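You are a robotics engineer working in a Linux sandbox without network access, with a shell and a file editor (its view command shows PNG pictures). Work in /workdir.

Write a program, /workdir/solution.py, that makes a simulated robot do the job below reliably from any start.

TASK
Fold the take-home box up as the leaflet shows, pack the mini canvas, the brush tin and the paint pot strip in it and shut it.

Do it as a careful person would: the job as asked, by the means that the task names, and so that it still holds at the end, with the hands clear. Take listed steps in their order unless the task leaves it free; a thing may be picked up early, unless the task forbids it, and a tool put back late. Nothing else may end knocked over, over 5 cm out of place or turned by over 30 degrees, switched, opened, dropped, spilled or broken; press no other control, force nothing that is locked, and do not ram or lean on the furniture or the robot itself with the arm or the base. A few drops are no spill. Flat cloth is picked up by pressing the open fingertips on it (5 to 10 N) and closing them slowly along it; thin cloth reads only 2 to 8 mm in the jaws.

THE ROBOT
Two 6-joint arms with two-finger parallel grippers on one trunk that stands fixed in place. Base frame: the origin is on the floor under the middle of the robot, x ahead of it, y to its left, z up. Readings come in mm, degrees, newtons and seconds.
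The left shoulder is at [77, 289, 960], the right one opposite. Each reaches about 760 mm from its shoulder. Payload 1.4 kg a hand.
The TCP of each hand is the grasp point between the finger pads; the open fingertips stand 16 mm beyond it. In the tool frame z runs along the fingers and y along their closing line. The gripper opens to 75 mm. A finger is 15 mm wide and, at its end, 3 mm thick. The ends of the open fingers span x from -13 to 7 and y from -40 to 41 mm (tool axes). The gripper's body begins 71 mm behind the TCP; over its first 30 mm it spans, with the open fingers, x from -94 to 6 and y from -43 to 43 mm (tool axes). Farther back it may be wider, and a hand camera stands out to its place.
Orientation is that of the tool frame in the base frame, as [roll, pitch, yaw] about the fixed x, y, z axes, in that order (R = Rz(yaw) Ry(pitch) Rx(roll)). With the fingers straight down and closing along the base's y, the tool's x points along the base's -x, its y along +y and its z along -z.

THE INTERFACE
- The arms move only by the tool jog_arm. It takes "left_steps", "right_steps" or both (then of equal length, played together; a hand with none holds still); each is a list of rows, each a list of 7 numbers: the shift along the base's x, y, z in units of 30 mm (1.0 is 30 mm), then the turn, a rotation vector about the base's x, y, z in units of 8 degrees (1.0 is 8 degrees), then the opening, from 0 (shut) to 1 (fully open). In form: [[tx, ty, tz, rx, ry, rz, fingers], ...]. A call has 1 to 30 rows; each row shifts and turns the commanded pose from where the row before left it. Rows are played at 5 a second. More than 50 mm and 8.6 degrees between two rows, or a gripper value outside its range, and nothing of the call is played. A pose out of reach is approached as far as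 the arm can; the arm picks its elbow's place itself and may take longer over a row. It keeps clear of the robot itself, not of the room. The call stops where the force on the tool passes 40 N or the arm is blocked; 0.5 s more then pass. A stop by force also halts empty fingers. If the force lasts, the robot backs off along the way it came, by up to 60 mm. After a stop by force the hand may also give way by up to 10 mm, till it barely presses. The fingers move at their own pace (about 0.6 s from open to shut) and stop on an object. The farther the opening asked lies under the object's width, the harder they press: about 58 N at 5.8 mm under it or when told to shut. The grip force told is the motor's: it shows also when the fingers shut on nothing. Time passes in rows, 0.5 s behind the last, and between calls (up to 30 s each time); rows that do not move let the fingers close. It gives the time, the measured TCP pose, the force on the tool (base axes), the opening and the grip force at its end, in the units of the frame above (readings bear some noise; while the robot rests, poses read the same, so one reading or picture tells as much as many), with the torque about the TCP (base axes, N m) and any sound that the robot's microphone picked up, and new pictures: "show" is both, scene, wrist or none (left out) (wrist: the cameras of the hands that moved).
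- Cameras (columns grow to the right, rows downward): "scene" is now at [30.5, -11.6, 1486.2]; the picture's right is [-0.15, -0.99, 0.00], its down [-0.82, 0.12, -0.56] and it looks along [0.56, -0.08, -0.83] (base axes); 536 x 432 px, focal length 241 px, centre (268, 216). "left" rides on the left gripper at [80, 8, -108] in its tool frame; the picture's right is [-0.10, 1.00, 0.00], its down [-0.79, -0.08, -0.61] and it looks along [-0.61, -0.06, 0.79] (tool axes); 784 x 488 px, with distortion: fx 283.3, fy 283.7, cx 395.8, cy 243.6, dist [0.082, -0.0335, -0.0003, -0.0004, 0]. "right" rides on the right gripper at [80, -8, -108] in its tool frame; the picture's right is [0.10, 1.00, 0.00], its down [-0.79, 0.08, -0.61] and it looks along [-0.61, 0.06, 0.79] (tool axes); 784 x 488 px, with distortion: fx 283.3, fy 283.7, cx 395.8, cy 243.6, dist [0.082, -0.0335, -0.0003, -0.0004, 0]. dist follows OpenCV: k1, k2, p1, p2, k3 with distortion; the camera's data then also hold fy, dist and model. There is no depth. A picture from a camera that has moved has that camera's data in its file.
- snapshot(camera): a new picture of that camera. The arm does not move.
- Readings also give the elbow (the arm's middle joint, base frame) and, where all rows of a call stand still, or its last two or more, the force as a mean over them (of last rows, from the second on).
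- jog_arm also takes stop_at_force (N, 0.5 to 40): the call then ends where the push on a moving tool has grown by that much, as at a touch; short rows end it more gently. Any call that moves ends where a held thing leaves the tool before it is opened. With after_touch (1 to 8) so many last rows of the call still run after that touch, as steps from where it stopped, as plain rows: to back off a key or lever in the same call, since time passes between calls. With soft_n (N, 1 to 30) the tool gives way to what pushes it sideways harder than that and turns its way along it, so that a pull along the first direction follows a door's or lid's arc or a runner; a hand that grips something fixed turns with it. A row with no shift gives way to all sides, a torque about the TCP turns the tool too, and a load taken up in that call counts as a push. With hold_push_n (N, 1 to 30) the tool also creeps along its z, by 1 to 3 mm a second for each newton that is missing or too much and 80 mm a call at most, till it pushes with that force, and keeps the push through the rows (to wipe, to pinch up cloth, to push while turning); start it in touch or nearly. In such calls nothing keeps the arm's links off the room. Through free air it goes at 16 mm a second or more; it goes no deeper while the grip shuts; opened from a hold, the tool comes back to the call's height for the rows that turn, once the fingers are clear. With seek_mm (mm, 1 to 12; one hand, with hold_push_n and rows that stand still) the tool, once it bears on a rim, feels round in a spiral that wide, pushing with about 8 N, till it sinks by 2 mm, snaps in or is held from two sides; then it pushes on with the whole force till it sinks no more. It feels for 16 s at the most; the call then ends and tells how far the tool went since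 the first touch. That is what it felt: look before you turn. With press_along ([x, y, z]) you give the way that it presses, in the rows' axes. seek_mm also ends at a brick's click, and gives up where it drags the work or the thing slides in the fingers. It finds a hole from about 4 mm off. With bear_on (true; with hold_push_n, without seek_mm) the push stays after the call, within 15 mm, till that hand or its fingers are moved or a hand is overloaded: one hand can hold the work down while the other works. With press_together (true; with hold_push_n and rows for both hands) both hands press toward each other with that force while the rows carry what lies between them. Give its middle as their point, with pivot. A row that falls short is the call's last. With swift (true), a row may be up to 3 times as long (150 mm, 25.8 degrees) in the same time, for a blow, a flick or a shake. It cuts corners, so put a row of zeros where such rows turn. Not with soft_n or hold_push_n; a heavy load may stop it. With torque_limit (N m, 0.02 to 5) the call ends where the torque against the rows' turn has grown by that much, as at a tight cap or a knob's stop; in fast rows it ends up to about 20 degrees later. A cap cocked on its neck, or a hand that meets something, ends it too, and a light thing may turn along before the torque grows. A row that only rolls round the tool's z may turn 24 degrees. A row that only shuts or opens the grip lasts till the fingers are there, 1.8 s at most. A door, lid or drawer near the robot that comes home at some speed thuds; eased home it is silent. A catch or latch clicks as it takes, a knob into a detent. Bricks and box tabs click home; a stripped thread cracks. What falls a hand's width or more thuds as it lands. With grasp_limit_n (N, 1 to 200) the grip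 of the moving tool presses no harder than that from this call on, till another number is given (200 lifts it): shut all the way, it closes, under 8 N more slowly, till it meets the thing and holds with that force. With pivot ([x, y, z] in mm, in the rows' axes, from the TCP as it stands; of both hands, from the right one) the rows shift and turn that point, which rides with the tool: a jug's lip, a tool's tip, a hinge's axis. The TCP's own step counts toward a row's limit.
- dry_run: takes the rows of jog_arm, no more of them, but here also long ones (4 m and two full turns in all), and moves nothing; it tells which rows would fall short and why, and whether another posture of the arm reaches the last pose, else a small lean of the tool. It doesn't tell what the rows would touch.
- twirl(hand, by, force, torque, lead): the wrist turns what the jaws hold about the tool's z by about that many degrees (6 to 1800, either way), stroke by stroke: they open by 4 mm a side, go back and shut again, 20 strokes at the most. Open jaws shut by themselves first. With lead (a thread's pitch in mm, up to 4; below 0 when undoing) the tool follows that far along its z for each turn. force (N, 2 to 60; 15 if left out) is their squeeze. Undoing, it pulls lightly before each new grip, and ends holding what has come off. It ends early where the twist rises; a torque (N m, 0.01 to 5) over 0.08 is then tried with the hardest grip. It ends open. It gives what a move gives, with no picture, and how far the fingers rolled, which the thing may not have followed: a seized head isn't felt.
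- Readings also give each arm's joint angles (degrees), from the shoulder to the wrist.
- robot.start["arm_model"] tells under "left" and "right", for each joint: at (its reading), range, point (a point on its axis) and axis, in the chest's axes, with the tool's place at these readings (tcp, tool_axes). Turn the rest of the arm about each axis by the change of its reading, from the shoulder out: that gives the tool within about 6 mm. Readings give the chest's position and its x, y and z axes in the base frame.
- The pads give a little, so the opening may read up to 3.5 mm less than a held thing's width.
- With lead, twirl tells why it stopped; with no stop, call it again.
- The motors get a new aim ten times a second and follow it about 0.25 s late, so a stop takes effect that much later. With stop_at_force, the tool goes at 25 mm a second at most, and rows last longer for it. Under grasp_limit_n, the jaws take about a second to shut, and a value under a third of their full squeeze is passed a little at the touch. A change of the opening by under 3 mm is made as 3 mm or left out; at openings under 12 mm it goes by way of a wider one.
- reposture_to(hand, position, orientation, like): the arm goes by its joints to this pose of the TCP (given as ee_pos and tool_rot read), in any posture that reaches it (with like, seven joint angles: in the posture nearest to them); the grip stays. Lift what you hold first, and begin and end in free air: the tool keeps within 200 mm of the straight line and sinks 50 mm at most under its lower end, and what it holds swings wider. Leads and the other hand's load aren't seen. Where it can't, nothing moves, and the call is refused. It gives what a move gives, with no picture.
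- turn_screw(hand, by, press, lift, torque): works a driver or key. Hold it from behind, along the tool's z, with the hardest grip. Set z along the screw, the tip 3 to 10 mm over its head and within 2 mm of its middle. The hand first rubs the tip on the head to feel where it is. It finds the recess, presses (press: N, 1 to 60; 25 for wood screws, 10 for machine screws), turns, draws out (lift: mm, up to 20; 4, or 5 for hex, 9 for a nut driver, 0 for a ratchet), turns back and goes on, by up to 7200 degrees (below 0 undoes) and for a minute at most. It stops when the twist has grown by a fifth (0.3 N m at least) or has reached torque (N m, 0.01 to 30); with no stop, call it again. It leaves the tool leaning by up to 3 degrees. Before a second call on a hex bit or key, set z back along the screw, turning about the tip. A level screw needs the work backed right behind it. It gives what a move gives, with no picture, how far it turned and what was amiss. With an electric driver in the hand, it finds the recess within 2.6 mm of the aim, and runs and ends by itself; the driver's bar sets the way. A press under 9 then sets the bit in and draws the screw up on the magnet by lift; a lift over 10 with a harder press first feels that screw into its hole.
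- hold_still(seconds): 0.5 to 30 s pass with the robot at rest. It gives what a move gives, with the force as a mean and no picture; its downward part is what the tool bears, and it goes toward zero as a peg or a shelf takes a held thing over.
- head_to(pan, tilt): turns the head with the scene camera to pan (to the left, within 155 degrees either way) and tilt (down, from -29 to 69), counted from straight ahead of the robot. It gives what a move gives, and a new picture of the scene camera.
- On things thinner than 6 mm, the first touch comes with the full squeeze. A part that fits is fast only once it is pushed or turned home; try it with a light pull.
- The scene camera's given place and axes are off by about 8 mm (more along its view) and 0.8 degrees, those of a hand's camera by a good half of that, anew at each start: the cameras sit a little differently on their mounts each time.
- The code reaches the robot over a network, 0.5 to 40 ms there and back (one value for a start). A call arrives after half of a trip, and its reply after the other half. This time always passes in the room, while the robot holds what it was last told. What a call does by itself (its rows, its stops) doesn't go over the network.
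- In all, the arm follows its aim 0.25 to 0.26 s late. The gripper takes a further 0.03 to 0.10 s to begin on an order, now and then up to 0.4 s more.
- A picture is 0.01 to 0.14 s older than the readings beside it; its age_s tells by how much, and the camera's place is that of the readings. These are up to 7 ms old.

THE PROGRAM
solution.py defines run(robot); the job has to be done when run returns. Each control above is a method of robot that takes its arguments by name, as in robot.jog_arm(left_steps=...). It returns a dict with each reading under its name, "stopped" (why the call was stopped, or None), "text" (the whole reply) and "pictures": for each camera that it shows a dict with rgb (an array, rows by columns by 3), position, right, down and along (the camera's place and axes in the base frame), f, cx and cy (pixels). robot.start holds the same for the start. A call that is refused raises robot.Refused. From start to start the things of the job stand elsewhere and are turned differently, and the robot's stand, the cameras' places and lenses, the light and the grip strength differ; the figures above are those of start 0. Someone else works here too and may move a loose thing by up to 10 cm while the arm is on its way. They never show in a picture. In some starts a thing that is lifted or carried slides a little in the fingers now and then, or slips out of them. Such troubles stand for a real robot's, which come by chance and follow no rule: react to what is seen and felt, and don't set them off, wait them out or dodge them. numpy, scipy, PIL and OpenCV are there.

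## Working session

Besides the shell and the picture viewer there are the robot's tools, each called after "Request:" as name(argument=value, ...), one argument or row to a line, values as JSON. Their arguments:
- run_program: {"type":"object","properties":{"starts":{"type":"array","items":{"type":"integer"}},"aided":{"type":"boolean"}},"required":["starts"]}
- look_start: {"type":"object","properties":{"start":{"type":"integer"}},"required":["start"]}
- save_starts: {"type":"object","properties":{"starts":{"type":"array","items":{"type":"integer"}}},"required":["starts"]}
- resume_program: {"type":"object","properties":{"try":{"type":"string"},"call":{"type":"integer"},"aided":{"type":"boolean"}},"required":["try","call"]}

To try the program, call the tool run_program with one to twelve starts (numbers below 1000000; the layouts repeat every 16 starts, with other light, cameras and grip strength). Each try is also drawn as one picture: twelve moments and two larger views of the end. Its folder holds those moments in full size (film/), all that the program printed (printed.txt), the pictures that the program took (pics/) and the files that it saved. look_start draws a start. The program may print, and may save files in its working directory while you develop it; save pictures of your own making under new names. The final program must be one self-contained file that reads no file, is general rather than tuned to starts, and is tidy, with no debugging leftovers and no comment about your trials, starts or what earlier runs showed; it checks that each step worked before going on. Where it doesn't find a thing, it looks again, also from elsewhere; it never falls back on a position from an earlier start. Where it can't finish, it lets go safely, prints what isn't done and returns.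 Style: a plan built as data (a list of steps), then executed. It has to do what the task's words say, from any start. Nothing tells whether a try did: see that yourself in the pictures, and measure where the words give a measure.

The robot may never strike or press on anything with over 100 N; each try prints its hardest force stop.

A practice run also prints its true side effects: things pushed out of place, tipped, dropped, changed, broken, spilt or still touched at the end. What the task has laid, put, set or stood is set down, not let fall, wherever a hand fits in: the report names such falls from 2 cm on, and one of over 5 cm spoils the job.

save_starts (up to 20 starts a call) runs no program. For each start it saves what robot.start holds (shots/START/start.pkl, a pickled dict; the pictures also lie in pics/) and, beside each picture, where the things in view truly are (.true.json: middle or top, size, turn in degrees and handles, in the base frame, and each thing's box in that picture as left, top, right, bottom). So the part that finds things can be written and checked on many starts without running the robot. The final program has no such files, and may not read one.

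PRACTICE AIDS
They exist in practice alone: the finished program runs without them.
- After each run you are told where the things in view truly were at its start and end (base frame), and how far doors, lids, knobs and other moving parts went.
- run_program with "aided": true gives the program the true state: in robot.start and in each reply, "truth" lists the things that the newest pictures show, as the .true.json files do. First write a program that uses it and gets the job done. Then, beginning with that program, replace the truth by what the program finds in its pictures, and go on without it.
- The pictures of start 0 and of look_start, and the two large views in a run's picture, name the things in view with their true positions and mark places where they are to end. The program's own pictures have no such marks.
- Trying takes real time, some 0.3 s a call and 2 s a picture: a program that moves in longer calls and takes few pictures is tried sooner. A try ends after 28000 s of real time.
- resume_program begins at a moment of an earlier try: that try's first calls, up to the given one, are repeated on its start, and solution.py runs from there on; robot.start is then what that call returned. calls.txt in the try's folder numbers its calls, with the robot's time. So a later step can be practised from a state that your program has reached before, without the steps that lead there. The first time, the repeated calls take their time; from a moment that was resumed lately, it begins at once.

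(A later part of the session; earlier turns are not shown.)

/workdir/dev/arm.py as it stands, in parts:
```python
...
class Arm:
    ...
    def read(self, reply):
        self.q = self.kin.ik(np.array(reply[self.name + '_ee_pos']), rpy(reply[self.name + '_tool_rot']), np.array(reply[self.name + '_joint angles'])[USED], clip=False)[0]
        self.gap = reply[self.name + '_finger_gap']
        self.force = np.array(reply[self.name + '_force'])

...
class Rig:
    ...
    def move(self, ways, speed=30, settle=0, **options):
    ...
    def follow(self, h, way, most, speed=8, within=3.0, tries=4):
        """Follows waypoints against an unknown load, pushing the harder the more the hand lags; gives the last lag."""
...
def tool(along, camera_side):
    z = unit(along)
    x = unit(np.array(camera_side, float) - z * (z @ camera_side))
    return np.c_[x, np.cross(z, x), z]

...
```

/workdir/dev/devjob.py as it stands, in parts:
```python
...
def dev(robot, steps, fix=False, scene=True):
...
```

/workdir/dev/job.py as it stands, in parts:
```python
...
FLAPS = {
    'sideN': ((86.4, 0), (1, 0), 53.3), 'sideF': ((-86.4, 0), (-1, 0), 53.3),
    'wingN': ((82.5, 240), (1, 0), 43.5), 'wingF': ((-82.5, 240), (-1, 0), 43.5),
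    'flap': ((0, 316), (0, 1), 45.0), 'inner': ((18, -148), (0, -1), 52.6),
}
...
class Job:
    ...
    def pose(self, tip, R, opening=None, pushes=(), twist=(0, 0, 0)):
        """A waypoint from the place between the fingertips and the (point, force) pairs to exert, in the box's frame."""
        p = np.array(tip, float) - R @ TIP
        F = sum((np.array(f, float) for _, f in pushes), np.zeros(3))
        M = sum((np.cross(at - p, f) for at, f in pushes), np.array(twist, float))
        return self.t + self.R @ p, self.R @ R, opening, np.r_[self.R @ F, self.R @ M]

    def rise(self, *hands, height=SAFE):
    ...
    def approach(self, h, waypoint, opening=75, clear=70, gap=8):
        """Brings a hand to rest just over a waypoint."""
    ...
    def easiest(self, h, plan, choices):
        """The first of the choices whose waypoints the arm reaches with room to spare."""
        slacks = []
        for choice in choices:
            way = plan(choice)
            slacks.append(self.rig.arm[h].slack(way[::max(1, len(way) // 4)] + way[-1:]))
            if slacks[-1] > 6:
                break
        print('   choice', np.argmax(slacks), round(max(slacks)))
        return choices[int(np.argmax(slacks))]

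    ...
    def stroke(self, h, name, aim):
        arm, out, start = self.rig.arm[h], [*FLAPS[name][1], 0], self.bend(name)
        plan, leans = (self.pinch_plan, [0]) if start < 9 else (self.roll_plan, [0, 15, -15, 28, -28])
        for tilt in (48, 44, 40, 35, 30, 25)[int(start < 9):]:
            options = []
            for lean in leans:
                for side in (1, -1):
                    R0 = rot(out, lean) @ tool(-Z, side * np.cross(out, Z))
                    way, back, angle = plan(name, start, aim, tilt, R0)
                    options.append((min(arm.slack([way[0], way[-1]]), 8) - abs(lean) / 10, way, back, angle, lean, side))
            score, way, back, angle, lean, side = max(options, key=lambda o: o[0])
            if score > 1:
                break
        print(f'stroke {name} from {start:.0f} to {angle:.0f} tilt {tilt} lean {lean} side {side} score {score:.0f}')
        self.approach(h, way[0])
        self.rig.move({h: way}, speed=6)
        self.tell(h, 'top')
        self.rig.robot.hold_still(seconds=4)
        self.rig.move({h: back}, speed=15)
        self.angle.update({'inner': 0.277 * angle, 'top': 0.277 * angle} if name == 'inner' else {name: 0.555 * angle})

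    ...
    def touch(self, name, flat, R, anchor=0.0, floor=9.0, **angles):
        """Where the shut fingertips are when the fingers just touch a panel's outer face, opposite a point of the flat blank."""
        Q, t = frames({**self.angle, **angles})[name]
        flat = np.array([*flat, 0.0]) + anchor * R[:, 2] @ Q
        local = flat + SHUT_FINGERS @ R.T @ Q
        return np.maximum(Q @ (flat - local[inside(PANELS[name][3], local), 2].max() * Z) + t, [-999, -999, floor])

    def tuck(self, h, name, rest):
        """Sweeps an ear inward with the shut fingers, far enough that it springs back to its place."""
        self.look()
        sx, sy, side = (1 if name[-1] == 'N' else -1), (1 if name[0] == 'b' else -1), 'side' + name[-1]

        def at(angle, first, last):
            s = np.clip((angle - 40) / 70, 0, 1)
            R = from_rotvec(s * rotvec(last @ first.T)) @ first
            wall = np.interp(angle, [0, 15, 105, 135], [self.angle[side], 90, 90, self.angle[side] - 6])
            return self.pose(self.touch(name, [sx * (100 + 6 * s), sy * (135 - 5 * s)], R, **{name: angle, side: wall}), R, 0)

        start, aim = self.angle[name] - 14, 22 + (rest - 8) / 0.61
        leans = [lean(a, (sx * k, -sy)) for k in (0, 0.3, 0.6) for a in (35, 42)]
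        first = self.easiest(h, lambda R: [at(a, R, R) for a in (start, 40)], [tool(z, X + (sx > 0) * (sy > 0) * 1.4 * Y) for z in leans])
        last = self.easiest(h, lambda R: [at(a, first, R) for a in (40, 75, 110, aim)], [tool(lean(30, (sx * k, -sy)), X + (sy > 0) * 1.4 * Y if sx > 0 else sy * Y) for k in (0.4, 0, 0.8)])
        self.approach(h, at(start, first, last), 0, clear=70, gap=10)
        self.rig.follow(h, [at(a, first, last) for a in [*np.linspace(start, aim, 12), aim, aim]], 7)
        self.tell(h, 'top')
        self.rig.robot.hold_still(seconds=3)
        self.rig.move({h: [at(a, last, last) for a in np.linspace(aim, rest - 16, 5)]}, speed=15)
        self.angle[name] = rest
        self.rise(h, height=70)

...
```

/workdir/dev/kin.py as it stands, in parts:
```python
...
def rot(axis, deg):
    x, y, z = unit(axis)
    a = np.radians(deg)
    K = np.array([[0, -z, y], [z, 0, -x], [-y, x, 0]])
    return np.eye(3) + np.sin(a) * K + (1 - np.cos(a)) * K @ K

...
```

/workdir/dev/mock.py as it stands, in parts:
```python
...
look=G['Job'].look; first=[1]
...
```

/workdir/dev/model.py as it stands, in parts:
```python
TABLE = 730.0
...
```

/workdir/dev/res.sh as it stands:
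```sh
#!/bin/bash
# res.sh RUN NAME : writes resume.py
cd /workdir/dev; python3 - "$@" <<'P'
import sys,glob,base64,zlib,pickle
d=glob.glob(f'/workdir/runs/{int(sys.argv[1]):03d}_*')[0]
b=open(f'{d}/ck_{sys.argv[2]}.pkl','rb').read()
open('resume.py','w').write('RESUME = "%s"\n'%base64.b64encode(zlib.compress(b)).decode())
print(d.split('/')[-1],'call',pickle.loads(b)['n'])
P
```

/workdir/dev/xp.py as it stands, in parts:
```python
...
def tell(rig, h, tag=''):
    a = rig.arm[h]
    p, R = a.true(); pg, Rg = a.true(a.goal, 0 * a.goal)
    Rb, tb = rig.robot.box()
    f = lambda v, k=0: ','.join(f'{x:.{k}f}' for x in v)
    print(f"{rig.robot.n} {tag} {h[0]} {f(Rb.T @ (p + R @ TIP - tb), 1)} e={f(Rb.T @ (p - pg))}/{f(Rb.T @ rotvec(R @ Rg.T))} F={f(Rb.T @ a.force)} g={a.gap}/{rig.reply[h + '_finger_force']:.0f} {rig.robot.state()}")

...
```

```bash
cd /workdir/dev; cat b.sh; echo ------; cat devjob.py; echo ------; cat devtools.py; echo ------; cat xp.py; echo -----; cat cur.py; echo -----; cat mock.py; echo ----; cat load.py; cat lg.py
```

```text
#!/bin/bash
# b.sh RUN CK  < run-body
cd /workdir/dev; cat > cur.py
if [ "$1" = "-" ]; then echo > resume.py; else ./res.sh $1 $2; fi
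./mk.sh kin.py cam.py model.py fit0.py arm.py job.py devtools.py xp.py devjob.py resume.py cur.py
python3 mock.py 2>&1 | tail -${TAIL:-12} | cut -c1-220
------
def _look(self):
    spy = self.rig.robot
    T = spy.truth
    b = T['take-home box']
    P, Q = [(0, 0)], [b['centre'][:2]]
    for k, p in (('right side', (86.4, 0)), ('left side', (-86.4, 0)), ('front wall', (0, -91.6)), ('back wall', (0, 91.6))):
        if k in T and T[k]['n'] == b['n']:
            P.append(p); Q.append(T[k]['pivot'][:2])
    P, Q = np.array(P, float), np.array(Q, float)
    yaw = b['yaw']
    if len(P) >= 4:
        p, q = P - P.mean(0), Q - Q.mean(0)
        yaw = np.degrees(np.arctan2((p[:, 0] * q[:, 1] - p[:, 1] * q[:, 0]).sum(), (p * q).sum()))
    self.R = rot(Z, yaw)
    self.t = np.r_[Q.mean(0) - self.R[:2, :2] @ P.mean(0), TABLE]
    self.angle.update(spy.angles())
def _tell(self, h, tag=''):
    tell(self.rig, h, tag)
Job.look, Job.tell = _look, _tell

def dev(robot, steps, fix=False, scene=True):
    spy, rig = begin(robot)
    job = Job(rig)
    vars(job).update(getattr(spy, 'extra', {}).get('job', {}) if 'RESUME' in globals() else {})
    try:
        if fix: fix_mount(rig)
        if scene: rig.picture('scene')
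        job.look()
        for step in steps:
            if step[0] == 'ck':
                spy.ckpt(step[1], job={k: v for k, v in vars(job).items() if k != 'rig'})
            elif callable(step[0]):
                step[0](job, *step[1:])
            else:
                getattr(job, step[0])(*step[1:])
            if 'AFTER' in globals(): AFTER(step)
        print(spy.state(True))
    finally:
        spy.save()

def verbose(job, v):
    global VERBOSE; VERBOSE = v
------
import pickle, os
np.set_printoptions(suppress=True, precision=1, linewidth=200)
class Spy:
    """dev only: logs every call."""
    def __init__(self, robot):
        self.robot, self.start, self.Refused = robot, robot.start, robot.Refused
        self.log, self.n, self.truth, self.rig = [], 0, {}, None
        self.see(robot.start)
    def see(self, r):
        for t in r.get('truth', []) or []:
            self.truth[t['name'].replace('take-home box ', '')] = dict(t, n=self.n)
    def __getattr__(self, name):
        f = getattr(self.robot, name)
        def call(**kw):
            r = f(**kw)
            self.n += 1
            self.see(r)
            extra = [l for l in r['text'].split('\n') if not l.startswith(('time_s', 'left_', 'right_', 'chest', 'head', 'left joints', 'right joints', 'truth', 'taken', 'stop'))]
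            if r['stopped'] or extra: print('   !', self.n, (r['stopped'] or '')[:90], extra)
            d = {k: v for k, v in r.items() if k != 'text'}
            d.update(n=self.n, call=name, kw=kw)
            if self.rig is not None:
                d['arms'] = {h: dict(goal=a.goal.copy(), side=a.side.copy(), q_cmd=a.q_cmd.copy(), error=a.error.copy(), fix=a.fix.copy(), mount_t=a.mount_t.copy(), q=a.q.copy(), gap=a.gap) for h, a in self.rig.arm.items()}
            self.log.append(d)
            return r
        return call
    def ckpt(self, name, **extra):
        import copy
        st = dict(n=self.n, truth=self.truth, extra=extra, arms={h: {k: (vars(v) if k == 'kin' else v) for k, v in vars(a).items()} for h, a in self.rig.arm.items()})
        pickle.dump(st, open(f'ck_{name}.pkl', 'wb'))
        print('CKPT', name, self.n)
    def save(self):
        pickle.dump(self.log, open('log.pkl', 'wb'))
    def angles(self):
        names = {'right side': 'sideN', 'left side': 'sideF', 'right front ear': 'fearN', 'left front ear': 'fearF', 'right back ear': 'bearN', 'left back ear': 'bearF', 'front wall': 'front', 'wall top': 'top', 'inner wall': 'inner', 'back wall': 'back', 'lid': 'lid', 'lid flap': 'flap', 'right lid wing': 'wingN', 'left lid wing': 'wingF'}
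        return {v: self.truth[k]['now'] for k, v in names.items() if k in self.truth}
    def state(self, full=False):
        b = self.truth['take-home box']
        a = self.angles()
        a['box'] = np.array([*b['centre'], b['yaw'], b['tilt']], float)
        old = {} if full else self.__dict__.setdefault('told', {})
        new = {k: v for k, v in a.items() if np.abs(v - old.get(k, 0)).max() > 1.2}
        old.update(new)
        return ' '.join(f"{k}={','.join(f'{x:.0f}' for x in np.atleast_1d(v))}" for k, v in new.items())
    def box(self):
        b = self.truth['take-home box']
        return rot(Z, b['yaw']), np.array([b['centre'][0], b['centre'][1], TABLE])

def begin(robot):
    spy = Spy(robot)
    if 'RESUME' in globals():
        import base64, zlib
        st = pickle.loads(zlib.decompress(base64.b64decode(RESUME)))
        rig = Rig.__new__(Rig); rig.robot, rig.reply, rig.arm = spy, robot.start, {}
        for h, v in st['arms'].items():
            a = Arm.__new__(Arm); vars(a).update(v)
            k = Kin.__new__(Kin); vars(k).update(v['kin']); a.kin = k
            rig.arm[h] = a
        spy.n = st['n']; spy.truth = {**st['truth'], **spy.truth}; spy.extra = st['extra']
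    else:
        rig = Rig(spy)
    spy.rig = rig
    return spy, rig
------
def pit(a, az=0, roll=0):
    return rot(Z, az) @ rot(Y, -a) @ DOWN @ rot(Z, roll)

def tell(rig, h, tag=''):
    a = rig.arm[h]
    p, R = a.true(); pg, Rg = a.true(a.goal, 0 * a.goal)
    Rb, tb = rig.robot.box()
    f = lambda v, k=0: ','.join(f'{x:.{k}f}' for x in v)
    print(f"{rig.robot.n} {tag} {h[0]} {f(Rb.T @ (p + R @ TIP - tb), 1)} e={f(Rb.T @ (p - pg))}/{f(Rb.T @ rotvec(R @ Rg.T))} F={f(Rb.T @ a.force)} g={a.gap}/{rig.reply[h + '_finger_force']:.0f} {rig.robot.state()}")

def register(arm, pic, Rb, tb, first=False):
    cam = arm.camera(pic)
    p, R = arm.true()
    R0, t0, best = cam.R, cam.t, None
    for w in ([[0, 0, 0]] + ([[0, 0, 4], [0, 0, -4], [3, 0, 0], [-3, 0, 0]] if first else [])):
        Q = from_rotvec(w); cam.R, cam.t = Q @ R0, p + Q @ (t0 - p)
        x, r, good, C, m, n = fit_cam(cam, Rb, tb, p, reaches=(40, 30, 20, 12, 8, 5, 3, 3) if first else (16, 10, 6, 3, 3))
        sc = (np.abs(r) < .8).sum()
        if best is None or sc > best[0]: best = (sc, cam.R, cam.t, C, x, good.sum())
    sc, cam.R, cam.t, C, x, n = best
    if sc < 60: print('  reg', arm.name, x, sc, n)
    arm.learn(cam, C)

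def calibrate(rig, Rb, tb):
    B = lambda x, y, z: tb + Rb @ [x, y, z]
    for h in ('right', 'left'):
        arm = rig.arm[h]
        s = 1 if h == 'left' else -1
        az = lambda p: np.degrees(np.arctan2(p[1] - 300 * s, p[0] - 60))
        views = [((20, 100, 100), 10, 0), ((60, 0, 80), 25, 70), ((20, 30, 80), 15, -70), ((80, 60, 90), -10, 0)] if h == 'right' else [((20, 0, 100), 20, 30), ((20, -60, 80), 25, 90), ((60, -60, 80), 15, -30), ((80, -30, 90), 0, 30)]
        shots = []
        for i, (at, tilt, roll) in enumerate(views):
            p = B(*at)
            rig.go(h, p, pit(tilt, az(p), roll * (1 if h == 'right' else -1)), settle=1)
            shots.append((arm.q.copy(), arm.side.copy(), rig.robot.snapshot(camera=h)['pictures'][h]))
        cam = arm.camera(shots[-1][2]); cam.rgb = np.max([s[2]['rgb'] for s in shots], 0)
        arm.mount_t = find_tips(cam, *arm.true(), arm.gap); print(h, arm.mount_t)
        for i, (arm.q, arm.side, pic) in enumerate(shots):
            register(arm, pic, Rb, tb, i == 0)
        rig.go(h, [280, 300 * s, 900], pit(10))

class Hands:
    def __init__(self, rig, Rb, tb):
        self.rig, self.Rb, self.tb = rig, Rb, tb
    def P(self, tip, R, g=None, pushes=(), twist=(0, 0, 0)):
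        """pushes: (point, force) pairs in box axes"""
        p = np.array(tip, float) - R @ TIP
        F = sum((np.array(f, float) for at, f in pushes), np.zeros(3))
        M = sum((np.cross(at - p, f) for at, f in pushes), np.array(twist, float))
        return (self.tb + self.Rb @ p, self.Rb @ R, g, np.r_[self.Rb @ F, self.Rb @ M])
    def go(self, h, way, tag=None, **kw):
        self.rig.move({h: [self.P(*w) for w in way]}, **kw)
        if tag is not None:
            tell(self.rig, h, tag)
    def look(self, cam='scene'):
        self.rig.picture(cam); print('      ', self.rig.robot.state())

def fix_mount(rig):
    for a in rig.arm.values():
        a.mount_t = a.mount_t + [0, 0, -2.8]; a.refit(); a.refit()
-----
def once(job,h,name,aim):
    job.look(); job.stroke(h,name,aim); job.tell(h,'rest')
STEPS=[('drag','right',(10,0),(405,-200)),(once,'right','sideN',162),(once,'right','sideF',162),('ck','s'),('crease','right','inner',50),('ck','i')]
def run(robot): dev(robot, STEPS)
-----
import os,pickle,sys,time,numpy as np
os.makedirs('/tmp/mock',exist_ok=True); os.chdir('/tmp/mock')
G={'__name__':'x'}; exec(compile(open('/workdir/solution.py').read(),'solution.py','exec'),G)
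st=pickle.load(open('/workdir/shots/3/start.pkl','rb'))
T=[0.0]
class Fake:
    start=st; Refused=Exception
    def __getattr__(self,n):
        def f(**k):
            rows=len(k.get('left_steps') or k.get('right_steps') or [])
            T[0]+=0.2*rows+0.5+k.get('seconds',0)
            return dict({a:b for a,b in st.items() if a!='truth'},stopped=None,text='time_s')
        return f
def take(self,reply):
    self.reply=reply
    for a in self.arm.values(): a.q=a.goal+a.flex(a.goal,a.load); a.gap=max(a.opening,2.5)
G['Arm'].felt=lambda *a: np.zeros(6); G['Rig'].take=take; G['Rig'].settle=lambda *a,**k: False
look=G['Job'].look; first=[1]
def lk(self,*a,**k):
    if first: look(self); first.clear()
G['Job'].look=lk; G['Job'].tell=lambda *a,**k: None
G['Spy'].ckpt=lambda *a,**k: None; G['Spy'].save=lambda s: None; G['Spy'].state=lambda *s: ''
G['MOCK']=True
BOX={'body':([-94,-43,-150],[6,43,-71]),'cam':([58,-30,-130],[102,30,-88]),'wrist':([-84,-40,-270],[-4,40,-150]),'fing':([-64,-23,-71],[7,23,-45])}
JOB=[]; WORST={}
init=G['Job'].__init__
def ini(self,*a): init(self,*a); JOB.append(self)
G['Job'].__init__=ini
def pts(lo,hi,n=5): return np.stack(np.meshgrid(*[np.linspace(a,b,n) for a,b in zip(lo,hi)]),-1).reshape(-1,3)
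def dist(P,lo,hi): return np.linalg.norm(np.maximum(0,np.maximum(lo-P,P-hi)),axis=1).min()
def note(k,d):
    if d<WORST.get(k,1e9): WORST[k]=d
play=G['Rig'].play
def pl(self,paths,**k):
    j=JOB[0]; O={}
    for name,(R,t) in G['frames'](j.angle).items():
        poly=np.array(G['PANELS'][name][3],float)
        P=np.concatenate([np.linspace(a,b,12) for a,b in zip(poly,np.roll(poly,-1,0))])
        O[name]=(np.c_[P,np.full(len(P),1.4)]@R.T+t)@j.R.T+j.t
    for i in range(0,max(len(p) for p in paths.values()),2):
        S={}
        for h,a in self.arm.items():
            q,g=(paths[h][min(i,len(paths[h])-1)][:2]) if h in paths else (a.goal,a.opening)
            S[h]=(*a.true(q,0*q),g)
        for h in paths:
            p,R,g=S[h]; po,Ro,_=S['left' if h=='right' else 'right']
            for part,(lo,hi) in BOX.items():
                lo,hi=np.array(lo,float),np.array(hi,float)
                if part=='fing': lo[1]-=g/2; hi[1]+=g/2
                W=pts(lo,hi)@R.T+p
                note((h[0],part,'table'),W[:,2].min()-730)
                for name,P in O.items(): note((h[0],part,name),dist((P-p)@R,lo,hi))
                for o,(l2,h2) in BOX.items(): note((h[0],part,'other-'+o),dist((W-po)@Ro,np.array(l2),np.array(h2))-35)
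    return play(self,paths,**k)
G['Rig'].play=pl
def report(step):
    w=sorted((d,k) for k,d in WORST.items() if d<12)[:4]; WORST.clear()
    if w: print('  near:',step[:3],[(' '.join(k),round(d)) for d,k in w])
G['AFTER']=report
t=time.time(); G['run'](Fake()); print(f'mock ok: sim {T[0]:.0f}s cpu {time.time()-t:.1f}s')
----
import os,glob,pickle,sys
D=os.path.dirname(os.path.abspath('/workdir/dev/x'))
for f in ('kin','cam','model','fit0','arm'): exec(open(f'{D}/{f}.py').read())
np.set_printoptions(suppress=True,precision=2,linewidth=200)
def rundir(n): return glob.glob(f'/workdir/runs/{n:03d}_*')[0]
def log(n): return pickle.load(open(rundir(n)+'/log.pkl','rb'))
def tile(ims,cols,out='/workdir/pics/a.png'):
    h=max(i.shape[0] for i in ims);w=max(i.shape[1] for i in ims)
    W=np.zeros((h*((len(ims)+cols-1)//cols),w*cols,3),np.uint8)
    for i,im in enumerate(ims): W[(i//cols)*h:(i//cols)*h+im.shape[0],(i%cols)*w:(i%cols)*w+im.shape[1]]=im
    cv2.imwrite(out,W[...,::-1])
def arms(run,name):
    st=pickle.load(open(rundir(run)+f'/ck_{name}.pkl','rb')); out={}
    for h,v in st['arms'].items():
        a=Arm.__new__(Arm); vars(a).update(v); k=Kin.__new__(Kin); vars(k).update(v['kin']); a.kin=k; out[h]=a
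    return out
NAMES={'right side': 'sideN', 'left side': 'sideF', 'right front ear': 'fearN', 'left front ear': 'fearF', 'right back ear': 'bearN', 'left back ear': 'bearF', 'front wall': 'front', 'wall top': 'top', 'inner wall': 'inner', 'back wall': 'back', 'lid': 'lid', 'lid flap': 'flap', 'right lid wing': 'wingN', 'left lid wing': 'wingF'}
def replay(run,A):
    T={}
    for d in log(run):
        for t in d.get('truth') or []: T[t['name'].replace('take-home box ','')]=t
        for h,a in A.items():
            vars(a).update({k:v for k,v in d['arms'][h].items()})
            if h+'_ee_pos' in d: a.read(d)
        b=T.get('take-home box')
        yield d,(rot(Z,b['yaw']),np.array([*b['centre'][:2],TABLE])) if b else None,{v:T[k]['now'] for k,v in NAMES.items() if k in T}
exec(open('/workdir/dev/load.py').read())
run,a,b,h=int(sys.argv[1]),int(sys.argv[2]),int(sys.argv[3]),sys.argv[4]
keys=sys.argv[5:]
A=arms(28,'e')
for d,B,ang in replay(run,A):
    if a<=d['n']<=b and B:
        arm=A[h]; p,R=arm.true(); pg,Rg=arm.true(arm.goal,0*arm.goal)
        f=lambda v:','.join(f'{x:.0f}' for x in v)
        print(d['n'],d['call'][:4],f(B[0].T@(p+R@TIP-B[1])),'e',f(B[0].T@(p-pg)),'z',f(100*B[0].T@R[:,2]),'F',f(B[0].T@arm.force),' '.join(f'{k}={ang[k]:.0f}' for k in keys))
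```

```bash
cd /workdir/dev; cat kin.py; echo ------; cat cam.py; echo ------; cat fit0.py; echo ------; cat e4.py; ls ../start0 ../start0/pics ../shots/3 ../shots/3/*
```

```text
import numpy as np
from scipy.spatial.transform import Rotation as Rot

def unit(v):
    v = np.asarray(v, float)
    return v / np.linalg.norm(v)

def rot(axis, deg):
    x, y, z = unit(axis)
    a = np.radians(deg)
    K = np.array([[0, -z, y], [z, 0, -x], [-y, x, 0]])
    return np.eye(3) + np.sin(a) * K + (1 - np.cos(a)) * K @ K

def rpy(r):
    return Rot.from_euler('xyz', r, degrees=True).as_matrix()

def rotvec(R):
    return Rot.from_matrix(R).as_rotvec(degrees=True)

def from_rotvec(w):
    return Rot.from_rotvec(w, degrees=True).as_matrix()

DOWN = np.diag([-1.0, 1.0, -1.0])
X, Y, Z = np.eye(3)
USED = [0, 1, 3, 4, 5, 6]

class Kin:
    def __init__(self, start, hand):
        m = start['arm_model'][hand]
        chest = np.array(start['chest position'], float)
        self.at = np.array(m['at'])[USED]
        self.range = np.array(m['range'])[USED]
        self.point = np.array(m['point'])[USED] + chest
        self.axis = np.array([unit(m['axis'][i]) for i in USED])
        self.tcp = np.array(m['tcp']) + chest
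        u, _, v = np.linalg.svd(np.array(m['tool_axes']).T)
        self.axes = u @ v

    def chain(self, q):
        R, t = np.eye(3), np.zeros(3)
        points, axes = [], []
        for p, a, d in zip(self.point, self.axis, q - self.at):
            points.append(R @ p + t)
            axes.append(R @ a)
            Q = rot(a, d)
            t = R @ (p - Q @ p) + t
            R = R @ Q
        return R @ self.tcp + t, R @ self.axes, np.array(points), np.array(axes)

    def fk(self, q):
        return self.chain(np.asarray(q, float))[:2]

    def jac(self, q):
        p, R, pts, axs = self.chain(np.asarray(q, float))
        return np.vstack([np.cross(axs, p - pts).T * np.pi / 180, axs.T])

    def ik(self, p, R, q0=None, clip=True):
        q = np.array(self.at if q0 is None else q0, float)
        W = np.array([1, 1, 1, 3, 3, 3.0])
        for _ in range(60):
            p1, R1, pts, axs = self.chain(q)
            e = np.r_[p - p1, rotvec(R @ R1.T)] * W
            if np.linalg.norm(e) < 0.02:
                break
            J = np.vstack([np.cross(axs, p1 - pts).T * np.pi / 180, axs.T]) * W[:, None]
            d = np.linalg.solve(J.T @ J + 0.01 * np.eye(6), J.T @ e)
            q = q + d * min(1, 20 / np.abs(d).max())
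            if clip:
                q = np.clip(q, self.range[:, 0], self.range[:, 1])
        return q, np.linalg.norm(e)
------
import cv2

class Cam:
    def __init__(self, pic):
        self.rgb = np.asarray(pic['rgb'])
        self.t = np.array(pic['position'], float)
        u, _, v = np.linalg.svd(np.array([pic['right'], pic['down'], pic['along']], float).T)
        self.R = u @ v
        self.f = np.array([pic['f'], pic.get('fy', pic['f'])], float)
        self.c = np.array([pic['cx'], pic['cy']], float)
        self.k = np.array(pic.get('dist', np.zeros(5)), float)

    def lens(self, p):
        x, y = p[..., 0] / p[..., 2], p[..., 1] / p[..., 2]
        r2 = x * x + y * y
        s = np.minimum(r2, 2.6)
        g = 1 + s * (self.k[0] + s * (self.k[1] + s * self.k[4]))
        u = x * g + 2 * self.k[2] * x * y + self.k[3] * (r2 + 2 * x * x)
        v = y * g + self.k[2] * (r2 + 2 * y * y) + 2 * self.k[3] * x * y
        return np.stack([u, v], -1) * self.f + self.c

    def project(self, P):
        p = (np.asarray(P, float) - self.t) @ self.R
        p[..., 2] = np.maximum(p[..., 2], 1.0)
        return self.lens(p)

    def ray(self, uv):
        uv = np.asarray(uv, float)
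        p = np.concatenate([(uv - self.c) / self.f, np.ones(uv.shape[:-1] + (1,))], -1)
        for _ in range(15):
            p[..., :2] += (uv - self.lens(p)) / self.f
        return p @ self.R.T

    def on_plane(self, uv, z):
        d = self.ray(uv)
        return self.t + d * ((z - self.t[2]) / d[..., 2:3])

    def warp(self, P, img=None):
        uv = self.project(P).astype(np.float32)
        return cv2.remap(self.rgb if img is None else img, uv[..., 0], uv[..., 1], cv2.INTER_LINEAR)
------
from scipy.ndimage import map_coordinates

def inside(poly, pts):
    poly = np.asarray(poly, float)
    a, b = poly, np.roll(poly, -1, 0)
    x, y = pts[:, :1], pts[:, 1:2]
    with np.errstate(divide='ignore', invalid='ignore'):
        hit = ((a[:, 1] > y) != (b[:, 1] > y)) & (x < a[:, 0] + (y - a[:, 1]) * (b[:, 0] - a[:, 0]) / (b[:, 1] - a[:, 1]))
    return hit.sum(1) % 2 == 1

def flat_edges(step=4.0):
    P, N, S = [], [], []
    for name, (_, _, _, poly) in PANELS.items():
        poly = np.array(poly, float)
        for i, (a, b) in enumerate(zip(poly, np.roll(poly, -1, 0))):
            L = np.linalg.norm(b - a)
            if L < 8: continue
            n = np.array([b[1] - a[1], a[0] - b[0]]) / L
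            k = max(1, int((L - 4) / step))
            for s in (np.arange(k) + .5) / k:
                P.append(a + (b - a) * (2 + s * (L - 4)) / L); N.append(n); S.append((name, i))
    P, N = np.array(P), np.array(N)
    free = np.ones(len(P), bool)
    for name, (_, _, _, poly) in PANELS.items():
        for d in (1.0, 4.0):
            free &= ~inside(poly, P + d * N)
    return np.c_[P[free], np.full(free.sum(), CARD)], np.c_[N[free], np.zeros(free.sum())], [s for s, f in zip(S, free) if f]

FLAT_P, FLAT_N, FLAT_S = flat_edges()

def cardness(rgb):
    im = cv2.GaussianBlur(rgb.astype(np.float32), (0, 0), 0.8)
    return im

def match(cam, img, P, N, reach):
    uv = cam.project(P)
    T = np.cross(N, Z)
    t = cam.project(P + T) - uv
    n = np.stack([t[:, 1], -t[:, 0]], 1); n /= np.linalg.norm(n, axis=1, keepdims=True) + 1e-9
    n *= np.sign(np.sum(n * (cam.project(P + N) - uv), 1))[:, None]
    s = np.arange(-reach - 3, reach + 3.1, 0.5)
    pts = uv[:, None] + n[:, None] * s[None, :, None]
    prof = cv2.remap(img, pts[..., 0].astype(np.float32), pts[..., 1].astype(np.float32), cv2.INTER_LINEAR)
    g = prof[..., 1]
    step = g[:, :-4] - g[:, 4:]
    step = step[:, 4:-4]
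    inn, out = prof[:, :-12], prof[:, 12:]
    warm = lambda c: (c[..., 0] - c[..., 2]) / (c[..., 0] + 10)
    ok = (warm(inn) > 0.12) & (warm(out) > 0.12) & (inn[..., 1] > 1.2 * out[..., 1]) & (inn[..., 1] > 0.78 * inn[..., 0])
    sc = np.where(ok, step / (inn[..., 1] + 30), 0)
    i = np.clip(sc.argmax(1), 1, sc.shape[1] - 2); r = np.arange(len(i))
    a, b, c = step[r, i - 1], step[r, i], step[r, i + 1]
    sub = np.clip(0.5 * (a - c) / np.minimum(a - 2 * b + c, -1e-6), -1, 1)
    d = s[6:-6][i] + 0.5 * sub
    H, W = g.shape[0], 0
    good = (sc[r, i] > 0.08) & (uv[:, 0] > 6) & (uv[:, 1] > 6) & (uv[:, 0] < img.shape[1] - 6) & (uv[:, 1] < img.shape[0] - 6) & ((P - cam.t) @ cam.R[:, 2] > 20)
    m = uv + n * d[:, None]
    if getattr(cam, 'mask', None) is not None:
        for w in (uv, m):
            good &= map_coordinates(cam.mask, w.T[::-1], order=0, cval=1) == 0
    return m, n, good

def fit_cam(cam, Rb, tb, centre=None, reaches=(40, 30, 20, 12, 8, 5, 3, 3), sig=(5, 10)):
    img = cardness(cam.rgb)
    P, N = FLAT_P @ Rb.T + tb, FLAT_N @ Rb.T
    R0, t0 = cam.R.copy(), cam.t.copy()
    c = t0 if centre is None else centre
    def setx(x):
        Q = from_rotvec(x[:3]); cam.R = Q @ R0; cam.t = c + Q @ (t0 - c) + x[3:]
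    x = np.zeros(6)
    prior = np.diag([1 / sig[0]] * 3 + [1 / sig[1]] * 3)
    for reach in reaches:
        setx(x)
        m, n, good = match(cam, img, P, N, reach)
        m, n, Pg = m[good], n[good], P[good]
        for it in range(4):
            def res(x):
                setx(x); return np.sum((cam.project(Pg) - m) * n, 1)
            r = res(x)
            J = np.stack([(res(x + 0.01 * e) - r) / 0.01 for e in np.eye(6)], 1)
            s = max(0.5, reach / (2 + 2 * it))
            w = 1 / (1 + (r / s) ** 2) / s ** 2 * 0.2
            H = J.T @ (J * w[:, None]) + prior ** 2
            x = x - np.linalg.solve(H, J.T @ (w * r) + prior ** 2 @ x)
    r = res(x)
    return x, r, good, np.linalg.inv(H), m, n

def draw(cam, Rb, tb, angles={}, im=None, col=(255, 0, 0), sc=1):
    im = cam.rgb.copy() if im is None else im
    for name, (R, t) in frames(angles).items():
        poly = np.array(PANELS[name][3], float)
        pts = np.concatenate([np.linspace(a, b, 8) for a, b in zip(poly, np.roll(poly, -1, 0))])
        P = (np.c_[pts, np.full(len(pts), CARD)] @ R.T + t) @ Rb.T + tb
        uv = (cam.project(P) + .5) * sc - .5
        ok = ((P - cam.t) @ cam.R[:, 2] > 10) & (np.abs(uv).max(1) < 3000)
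        for i in range(len(uv) - 1):
            if ok[i] and ok[i + 1]:
                cv2.line(im, tuple(np.round(uv[i] * 16).astype(int)), tuple(np.round(uv[i + 1] * 16).astype(int)), col, 1, cv2.LINE_AA, 4)
    return im
------
def run(robot):
    spy, rig = begin(robot)
    try:
        Rb, tb = spy.box()
        rig.move({h: [(np.array([280., 300 * s, 900]), pit(10))] for h, s in (('left', 1), ('right', -1))})
        calibrate(rig, Rb, tb)
        spy.ckpt('cal')
        H = Hands(rig, Rb, tb)
        RL = tool(lean(35, (-0.3, 1)), [1, -0.3, 0])
        RL = tool(lean(30, (-0.3, 1)), [0.3, -1, 0])
        H.go('left', [((-20, -70, 60), RL, 75), ((-20, -70, 15), RL)], 'above', settle=1)
        for z in (2, -12):
            H.go('left', [((-20, -70, z), RL)], 'press', speed=8)
        H.look('left')
        RR = tool(lean(20, (-1, -0.5)), [0, 1, 0])
        H.go('right', [((152, 40, 60), RR, 0), ((152, 40, 12), RR)], 'above', settle=1)
        H.go('right', [((152, 40, -4), RR)], 'table', speed=8, show='wrist')
        spy.ckpt('ready')
        H.go('right', [((130, 40, -4), RR)], 'edge', speed=8, show='wrist')
        arc = lambda a, r: (86.4 + r * np.cos(np.radians(a)), 40, 1.4 + r * np.sin(np.radians(a)))
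        H.go('right', [(arc(a, 43), RR) for a in (5, 15)], 'arc15', speed=6, show='wrist')
        H.go('right', [(arc(a, 43), RR) for a in (25, 35, 45)], 'arc45', speed=6, show='wrist')
        H.go('right', [(arc(a, 43), RR) for a in (60, 75, 88)], 'arc90', speed=6, show='both')
        H.go('right', [((150, 40, 70), RR)], 'off', speed=10, show='both')
    finally:
        spy.save()
../shots/3/start.pkl

../shots/3:
pics
start.pkl

../shots/3/pics:
000_left.json
000_left.png
000_left.true.json
000_right.json
000_right.png
000_right.true.json
000_scene.json
000_scene.png
000_scene.true.json

../start0:
pics

../start0/pics:
000_left.json
000_left.png
000_right.json
000_right.png
000_scene.json
000_scene.png
```

View /workdir/start0/pics/000_scene.png

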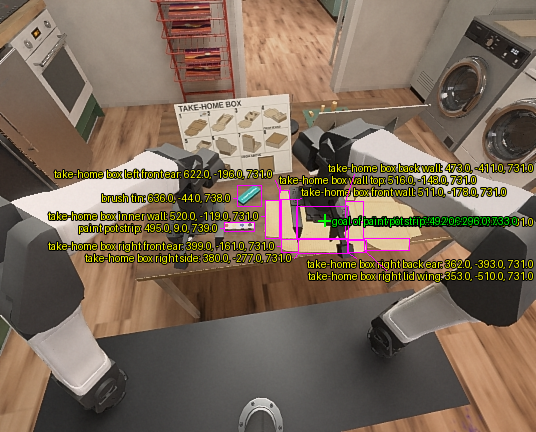

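```bash
cd /workdir/dev; python3 - <<'E'
s=open('job.py').read()
old=s[s.index("        for tilt in (48, 44, 40, 35, 30, 25)[int(start < 9):]:"):s.index("        print(f'stroke {name} from")]
new='''        options = []
        for tilt in (48, 44, 40, 35, 30, 25)[int(start < 9):]:
            for lean in leans:
                for side in (1, -1):
                    R0 = rot(out, lean) @ tool(-Z, side * np.cross(out, Z))
                    way, back, angle = plan(name, start, aim, tilt, R0)
                    slack = arm.slack([way[0], way[-1]])
                    options.append((min(angle, aim) - tilt / 4 - abs(lean) / 3 + min(slack, 8) - 200 * (slack < 2), way, back, angle, lean, side, tilt))
        score, way, back, angle, lean, side, tilt = max(options, key=lambda o: o[0])
'''
s=s.replace(old,new)
open('job.py','w').write(s)
E
TAIL=30 ./b.sh 27 n <<'E'
def once(job,h,name,aim):
    job.look(); job.stroke(h,name,aim); job.tell(h,'rest')
STEPS=[('drag','right',(10,0),(405,-200)),(once,'right','sideN',162),(once,'right','sideF',162),('ck','s'),('crease','right','inner',50),('ck','i')]
def run(robot): dev(robot, STEPS)
E
```

```text
027_start3 call 87
stroke sideN from 77 to 162 tilt 25 lean 0 side -1 score 164
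  near: (<function once at 0x7f6784fd2f20>, 'right', 'sideN') [('r fing sideN', 10)]
stroke sideF from 76 to 162 tilt 25 lean 0 side 1 score 164
  near: (<function once at 0x7f6784fd2f20>, 'right', 'sideF') [('r fing sideF', 11)]
stroke inner from -0 to 44 tilt 44 lean 0 side -1 score 41
stroke inner from 24 to 94 tilt 48 lean 0 side -1 score 86
  near: ('crease', 'right', 'inner') [('r body sideF', 9)]

mock ok: sim 92s cpu 2.9s
```

Request:
resume_program(
  try="027_start3",
  call=87,
  aided=true,
)

```text
start 3: the program ran to its end; ended at 367 s after 48 calls; force stops 0; side effects: kit box inner is still touched; picture: runs/037_start3/film.png
truly, at the start (base frame, mm): take-home box middle [417.0, -124.0, 731.0], turned 177.0 degrees; mini canvas middle [399.0, 162.0, 738.0], turned -160.0 degrees; take-home box inside top [417.0, -126.0, 733.0], turned 177.0 degrees; brush tin middle [417.0, 246.0, 738.0], turned 3.0 degrees; paint pot strip middle [281.0, 88.0, 739.0], turned -134.0 degrees; take-home box inner wall middle [427.0, 54.0, 731.0], turned to -0.0 degrees (shut 90.0, open 0.0); take-home box right side middle [304.0, -118.0, 731.0], turned to 0.0 degrees (shut 90.0, open 0.0); take-home box wall top middle [425.0, 24.0, 731.0], turned to -0.0 degrees (shut 90.0, open 0.0); take-home box right front ear middle [311.0, 0.0, 731.0], turned to -0.0 degrees (shut 90.0, open 0.0); take-home box front wall middle [423.0, -6.0, 731.0], turned to -0.0 degrees (shut 90.0, open 0.0); take-home box right back ear middle [298.0, -235.0, 731.0], turned to 0.0 degrees (shut 90.0, open 0.0); take-home box back wall middle [411.0, -242.0, 731.0], turned to -0.0 degrees (shut 90.0, open 0.0); take-home box left front ear middle [536.0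, -12.0, 731.0], turned to -0.0 degrees (shut 90.0, open 0.0); take-home box left side middle [530.0, -130.0, 731.0], turned to 0.0 degrees (shut 90.0, open 0.0); box leaflet middle [657.0, 44.0, 863.0], turned -90.0 degrees; take-home box right lid wing middle [302.0, -353.0, 731.0], turned to 0.0 degrees (shut 90.0, open 0.0)
truly, at the end (base frame, mm): take-home box middle [407.0, -188.0, 732.0], turned 173.0 degrees; mini canvas middle [399.0, 162.0, 738.0], turned -160.0 degrees; take-home box inside top [407.0, -190.0, 733.0], turned 173.0 degrees; brush tin middle [417.0, 246.0, 738.0], turned 3.0 degrees; paint pot strip middle [281.0, 88.0, 739.0], turned -134.0 degrees; take-home box inner wall middle [427.0, -21.0, 751.0], turned to 46.9 degrees (shut 90.0, open 0.0); take-home box wall top middle [425.0, -41.0, 732.0], turned to 1.2 degrees (shut 90.0, open 0.0); take-home box front wall middle [421.0, -71.0, 731.0], turned to 0.0 degrees (shut 90.0, open 0.0); take-home box right front ear middle [331.0, -61.0, 758.0], turned to -0.3 degrees (shut 90.0, open 0.0); take-home box left front ear middle [513.0, -83.0, 757.0], turned to -1.2 degrees (shut 90.0, open 0.0); take-home box right side middle [317.0, -178.0, 758.0], turned to 79.8 degrees (shut 90.0, open 0.0); take-home box left side middle [498.0, -199.0, 758.0], turned to 79.2 degrees (shut 90.0, open 0.0); box leaflet middle [657.0, 44.0, 863.0], turned -90.0 degrees; take-home box back wall middle [393.0, -306.0, 732.0], turned to -0.0 degrees (shut 90.0, open 0.0); take-home box right back ear middle [302.0, -294.0, 758.0], turned to -0.3 degrees (shut 90.0, open 0.0); take-home box left back ear middle [484.0, -316.0, 757.0], turned to -1.2 degrees (shut 90.0, open 0.0)
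truly, parts that move: take-home box inner wall turns from 90 (shut) to 0 (open) degrees: -0 at the start, -0.1 to 82.2 on the way, 46.9 at the end; take-home box right side turns from 90 (shut) to 0 (open) degrees: 0 at the start, 0 to 137.3 on the way, 79.8 at the end; take-home box wall top turns from 90 (shut) to 0 (open) degrees: -0 at the start, -0.7 to 11.5 on the way, 1.2 at the end; take-home box right front ear turns from 90 (shut) to 0 (open) degrees: -0 at the start, -6.1 to -0 on the way, -0.3 at the end; take-home box front wall turns from 90 (shut) to 0 (open) degrees: -0 at the start, -0.2 to 0.3 on the way, 0 at the end; take-home box right back ear turns from 90 (shut) to 0 (open) degrees: 0 at the start, -6.1 to 0 on the way, -0.3 at the end; take-home box back wall turns from 90 (shut) to 0 (open) degrees: -0 at the start, -0.2 to 0.1 on the way, -0 at the end; take-home box left front ear turns from 90 (shut) to 0 (open) degrees: -0 at the start, -1.3 to -0 on the way, -1.2 at the end
94 dragged r 5.6,19.6,2.6 e=-5,-4,-0/0,1,1 F=-1,-1,1 g=75.0/0 sideN=77 sideF=76 box=409,-177,731,173,0
stroke sideN from 77 to 162 tilt 25 lean 0 side -1 score 164
101 top r 66.4,-0.6,9.3 e=20,-1,1/-0,-4,-1 F=3,-1,23 g=19.2/5 sideN=137 fearN=-6 bearN=-6
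103 rest r 88.8,2.0,8.1 e=9,3,2/-0,-2,0 F=-1,-1,-1 g=74.9/0 sideN=80 fearN=-0 bearN=-0 box=415,-180,731,172,0
stroke sideF from 76 to 162 tilt 25 lean 0 side 1 score 164
109 top r -67.2,0.6,10.1 e=-13,0,2/-2,4,-1 F=-3,1,14 g=18.7/4 sideF=135 fearF=-1 box=407,-179,731,173,0
111 rest r -96.1,-0.9,9.4 e=-13,-4,3/-1,4,1 F=2,1,3 g=74.9/0 sideF=79 box=406,-177,731,173,0
CKPT s 111
stroke inner from -0 to 44 tilt 44 lean 0 side -1 score 41
117 top r 18.2,-170.5,21.5 e=-0,-1,-2/0,1,0 F=1,-1,20 g=47.7/6 top=5 inner=42 box=405,-180,732,173,0
stroke inner from 20 to 86 tilt 48 lean 0 side -1 score 82
123 top r 19.7,-159.2,23.9 e=0,-7,-2/-1,2,1 F=1,-5,18 g=52.3/0 top=9 inner=60 box=406,-187,732,173,0
stroke inner from 33 to 90 tilt 30 lean 0 side -1 score 91
128 top r 16.7,-146.2,15.7 e=-2,-2,-1/-0,1,1 F=1,-2,22 g=47.2/0 top=12 inner=81 box=406,-189,732,173,0
stroke inner from 46 to 90 tilt 25 lean 0 side -1 score 92
133 top r 21.0,-138.7,15.1 e=3,1,-0/1,0,1 F=0,-3,19 g=55.7/0 top=9 inner=82
CKPT i 135
sideN=80 sideF=79 inner=47 box=407,-188,732,173,0
```

```bash
cd /workdir/dev; python3 - <<'E'
s=open('job.py').read()
new='''    def flatten(self, h, name, along, aim=176):
        """Pushes a raised panel right over with the shut fingers, so that it springs back to upright."""
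        self.look()
        hinge, out, w = FLAPS[name]
        axis = np.cross([*out, 0], Z)
        flat = np.array(hinge) + (w - 15) * np.array(out) + along * np.abs(axis[:2])

        def at(angle, R):
            return self.pose(self.touch(name, flat, R, floor=7, **{name: angle}), R, 0)

        start = self.angle[name] - 16
        R = self.easiest(h, lambda R: [at(a, R) for a in (start, 90, aim)],
                         [rot(X, -k) @ tool(lean(a, -np.array(out)), s * axis) for a in (20, 10) for k in (15, 0) for s in (1, -1)])
        self.approach(h, at(start, R), 0, clear=70, gap=10)
        self.rig.follow(h, [at(a, R) for a in [*np.linspace(start, aim, 10), aim]], 12)
        self.tell(h, 'top')
        self.rig.robot.hold_still(seconds=3)
        self.rig.move({h: [at(a, R) for a in np.linspace(aim, 70, 6)]}, speed=15)
        self.angle[name] = 90
        self.rise(h, height=70)

    def tuck('''
s=s.replace("    def tuck(",new)
open('job.py','w').write(s)
E
TAIL=30 ./b.sh 37 i <<'E'
STEPS=[('hold','left',-60),('flatten','right','sideN',45),('flatten','right','sideF',45),('ck','s'),('tuck','right','bearN',82),('tuck','right','bearF',82),('park','right'),('release','left'),('hold','right',28),('tuck','left','fearN',82),('tuck','left','fearF',82),('ck','e')]
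def run(robot): dev(robot, STEPS)
E
```

```text
037_start3 call 135
  near: ('flatten', 'right', 'sideF') [('r body other-body', -7), ('r body other-wrist', -2), ('r fing other-body', 6)]
   choice 0 28
   choice 0 43
   choice 0 24
   choice 0 34
   choice 0 43
   choice 0 51
   choice 0 38
  near: ('tuck', 'left', 'fearN') [('l fing inner', 12)]
   choice 2 12
   choice 0 43
Traceback (most recent call last):
  File "/workdir/dev/mock.py", line 60, in <module>
    t=time.time(); G['run'](Fake()); print(f'mock ok: sim {T[0]:.0f}s cpu {time.time()-t:.1f}s')
                   ~~~~~~~~^^^^^^^^
  File "solution.py", line 992, in run
    def run(robot): dev(robot, STEPS)
                    ~~~^^^^^^^^^^^^^^
  File "solution.py", line 982, in dev
    getattr(job, step[0])(*step[1:])
    ~~~~~~~~~~~~~~~~~~~~~^^^^^^^^^^^
  File "solution.py", line 786, in tuck
    self.approach(h, at(start, first, last), 0, clear=70, gap=10)
    ~~~~~~~~~~~~~^^^^^^^^^^^^^^^^^^^^^^^^^^^^^^^^^^^^^^^^^^^^^^^^
  File "solution.py", line 616, in approach
    self.rig.swing({h: (np.r_[p[:2], max(p[2] + gap, TABLE + clear + 16)], R, opening)})
    ~~~~~~~~~~~~~~^^^^^^^^^^^^^^^^^^^^^^^^^^^^^^^^^^^^^^^^^^^^^^^^^^^^^^^^^^^^^^^^^^^^^^
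  File "solution.py", line 508, in swing
    raise Trouble(f'the {h} hand cannot reach {np.round(p)} {q}')
x.Trouble: the left hand cannot reach [534. -64. 816.] None
```

```bash
cd /workdir/dev; sed -i 's/for a in (20, 10) for k in (15, 0) for s in (1, -1)\])/for a in (20, 10) for k in (-20, 0) for s in (1, -1)])/' job.py
TAIL=30 ./b.sh 37 i <<'E'
STEPS=[('drag','right',(10,0),(385,-145)),('hold','left',-60),('flatten','right','sideN',45),('flatten','right','sideF',45),('ck','s'),('tuck','right','bearN',82),('tuck','right','bearF',82),('park','right'),('release','left'),('hold','right',28),('tuck','left','fearN',82),('tuck','left','fearF',82),('ck','e')]
def run(robot): dev(robot, STEPS)
E
```

```text
037_start3 call 135
   choice 0 18
   choice 0 33
  near: ('tuck', 'right', 'bearN') [('r body other-body', 5)]
   choice 0 36
   choice 0 40
   choice 0 48
   choice 0 39
   choice 0 48
  near: ('tuck', 'left', 'fearN') [('l fing inner', 12)]
   choice 0 9
   choice 0 51
Traceback (most recent call last):
  File "/workdir/dev/mock.py", line 60, in <module>
    t=time.time(); G['run'](Fake()); print(f'mock ok: sim {T[0]:.0f}s cpu {time.time()-t:.1f}s')
                   ~~~~~~~~^^^^^^^^
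  File "solution.py", line 992, in run
    def run(robot): dev(robot, STEPS)
                    ~~~^^^^^^^^^^^^^^
  File "solution.py", line 982, in dev
    getattr(job, step[0])(*step[1:])
    ~~~~~~~~~~~~~~~~~~~~~^^^^^^^^^^^
  File "solution.py", line 786, in tuck
    self.approach(h, at(start, first, last), 0, clear=70, gap=10)
    ~~~~~~~~~~~~~^^^^^^^^^^^^^^^^^^^^^^^^^^^^^^^^^^^^^^^^^^^^^^^^
  File "solution.py", line 616, in approach
    self.rig.swing({h: (np.r_[p[:2], max(p[2] + gap, TABLE + clear + 16)], R, opening)})
    ~~~~~~~~~~~~~~^^^^^^^^^^^^^^^^^^^^^^^^^^^^^^^^^^^^^^^^^^^^^^^^^^^^^^^^^^^^^^^^^^^^^^
  File "solution.py", line 508, in swing
    raise Trouble(f'the {h} hand cannot reach {np.round(p)} {q}')
x.Trouble: the left hand cannot reach [511. -19. 816.] None
```

```bash
cd /workdir/dev; python3 - <<'E'
s=open('job.py').read()
s=s.replace("slacks.append(self.rig.arm[h].slack(way[::max(1, len(way) // 4)] + way[-1:]))","slacks.append(self.rig.arm[h].slack([(np.r_[way[0][0][:2], TABLE + 95], way[0][1])] + way[::max(1, len(way) // 4)] + way[-1:]))")
s=s.replace("        print('   choice', np.argmax(slacks), round(max(slacks)))\n","        if max(slacks) < 6: print('   choice', np.argmax(slacks), round(max(slacks)))\n")
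open('job.py','w').write(s)
E
TAIL=30 ./b.sh 37 i < <(cat cur.py)
```

```text
037_start3 call 135
  near: ('hold', 'left', -60) [('l body other-body', -34), ('l fing other-body', -24), ('l body other-wrist', -16), ('l body other-fing', -13)]
  near: ('flatten', 'right', 'sideN') [('r body other-body', -35), ('r body other-cam', -35), ('r fing other-body', -35), ('r wrist other-cam', -35)]
  near: ('flatten', 'right', 'sideF') [('r body other-body', -35), ('r body other-cam', -35), ('r body other-wrist', -35), ('r fing other-body', -35)]
  near: ('tuck', 'right', 'bearN') [('r body other-body', 5)]
  near: ('tuck', 'left', 'fearN') [('l fing inner', 12)]
  near: ('tuck', 'left', 'fearF') [('l fing inner', 5), ('l body other-body', 9)]

mock ok: sim 188s cpu 2.8s
```

```bash
cd /workdir/dev; python3 - <<'E'
s=open('job.py').read()
s=s.replace("[rot(X, -k) @ tool(lean(a, -np.array(out)), s * axis) for a in (20, 10) for k in (-20, 0) for s in (1, -1)])","[rot(X, -k) @ tool(lean(a, -np.array(out)), Y) for a in (20, 10) for k in (20, 10)])")
open('job.py','w').write(s)
E
TAIL=30 ./b.sh 37 i <<'E'
STEPS=[('drag','right',(10,0),(385,-145)),('park','right'),('hold','left',-60),('flatten','right','sideN',55),('flatten','right','sideF',55),('ck','s'),('tuck','right','bearN',82),('tuck','right','bearF',82),('park','right'),('release','left'),('hold','right',28),('tuck','left','fearN',82),('tuck','left','fearF',82),('ck','e')]
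def run(robot): dev(robot, STEPS)
E
```

```text
037_start3 call 135
  near: ('flatten', 'right', 'sideN') [('r body other-body', 5), ('r fing sideN', 6), ('r body other-cam', 10)]
  near: ('flatten', 'right', 'sideF') [('r body other-body', -7), ('r body other-wrist', -4), ('r fing other-body', 5), ('r body other-cam', 7)]
  near: ('tuck', 'left', 'fearN') [('l fing inner', 12)]
  near: ('tuck', 'left', 'fearF') [('l fing inner', 5), ('l body other-body', 9)]

mock ok: sim 190s cpu 2.5s
```

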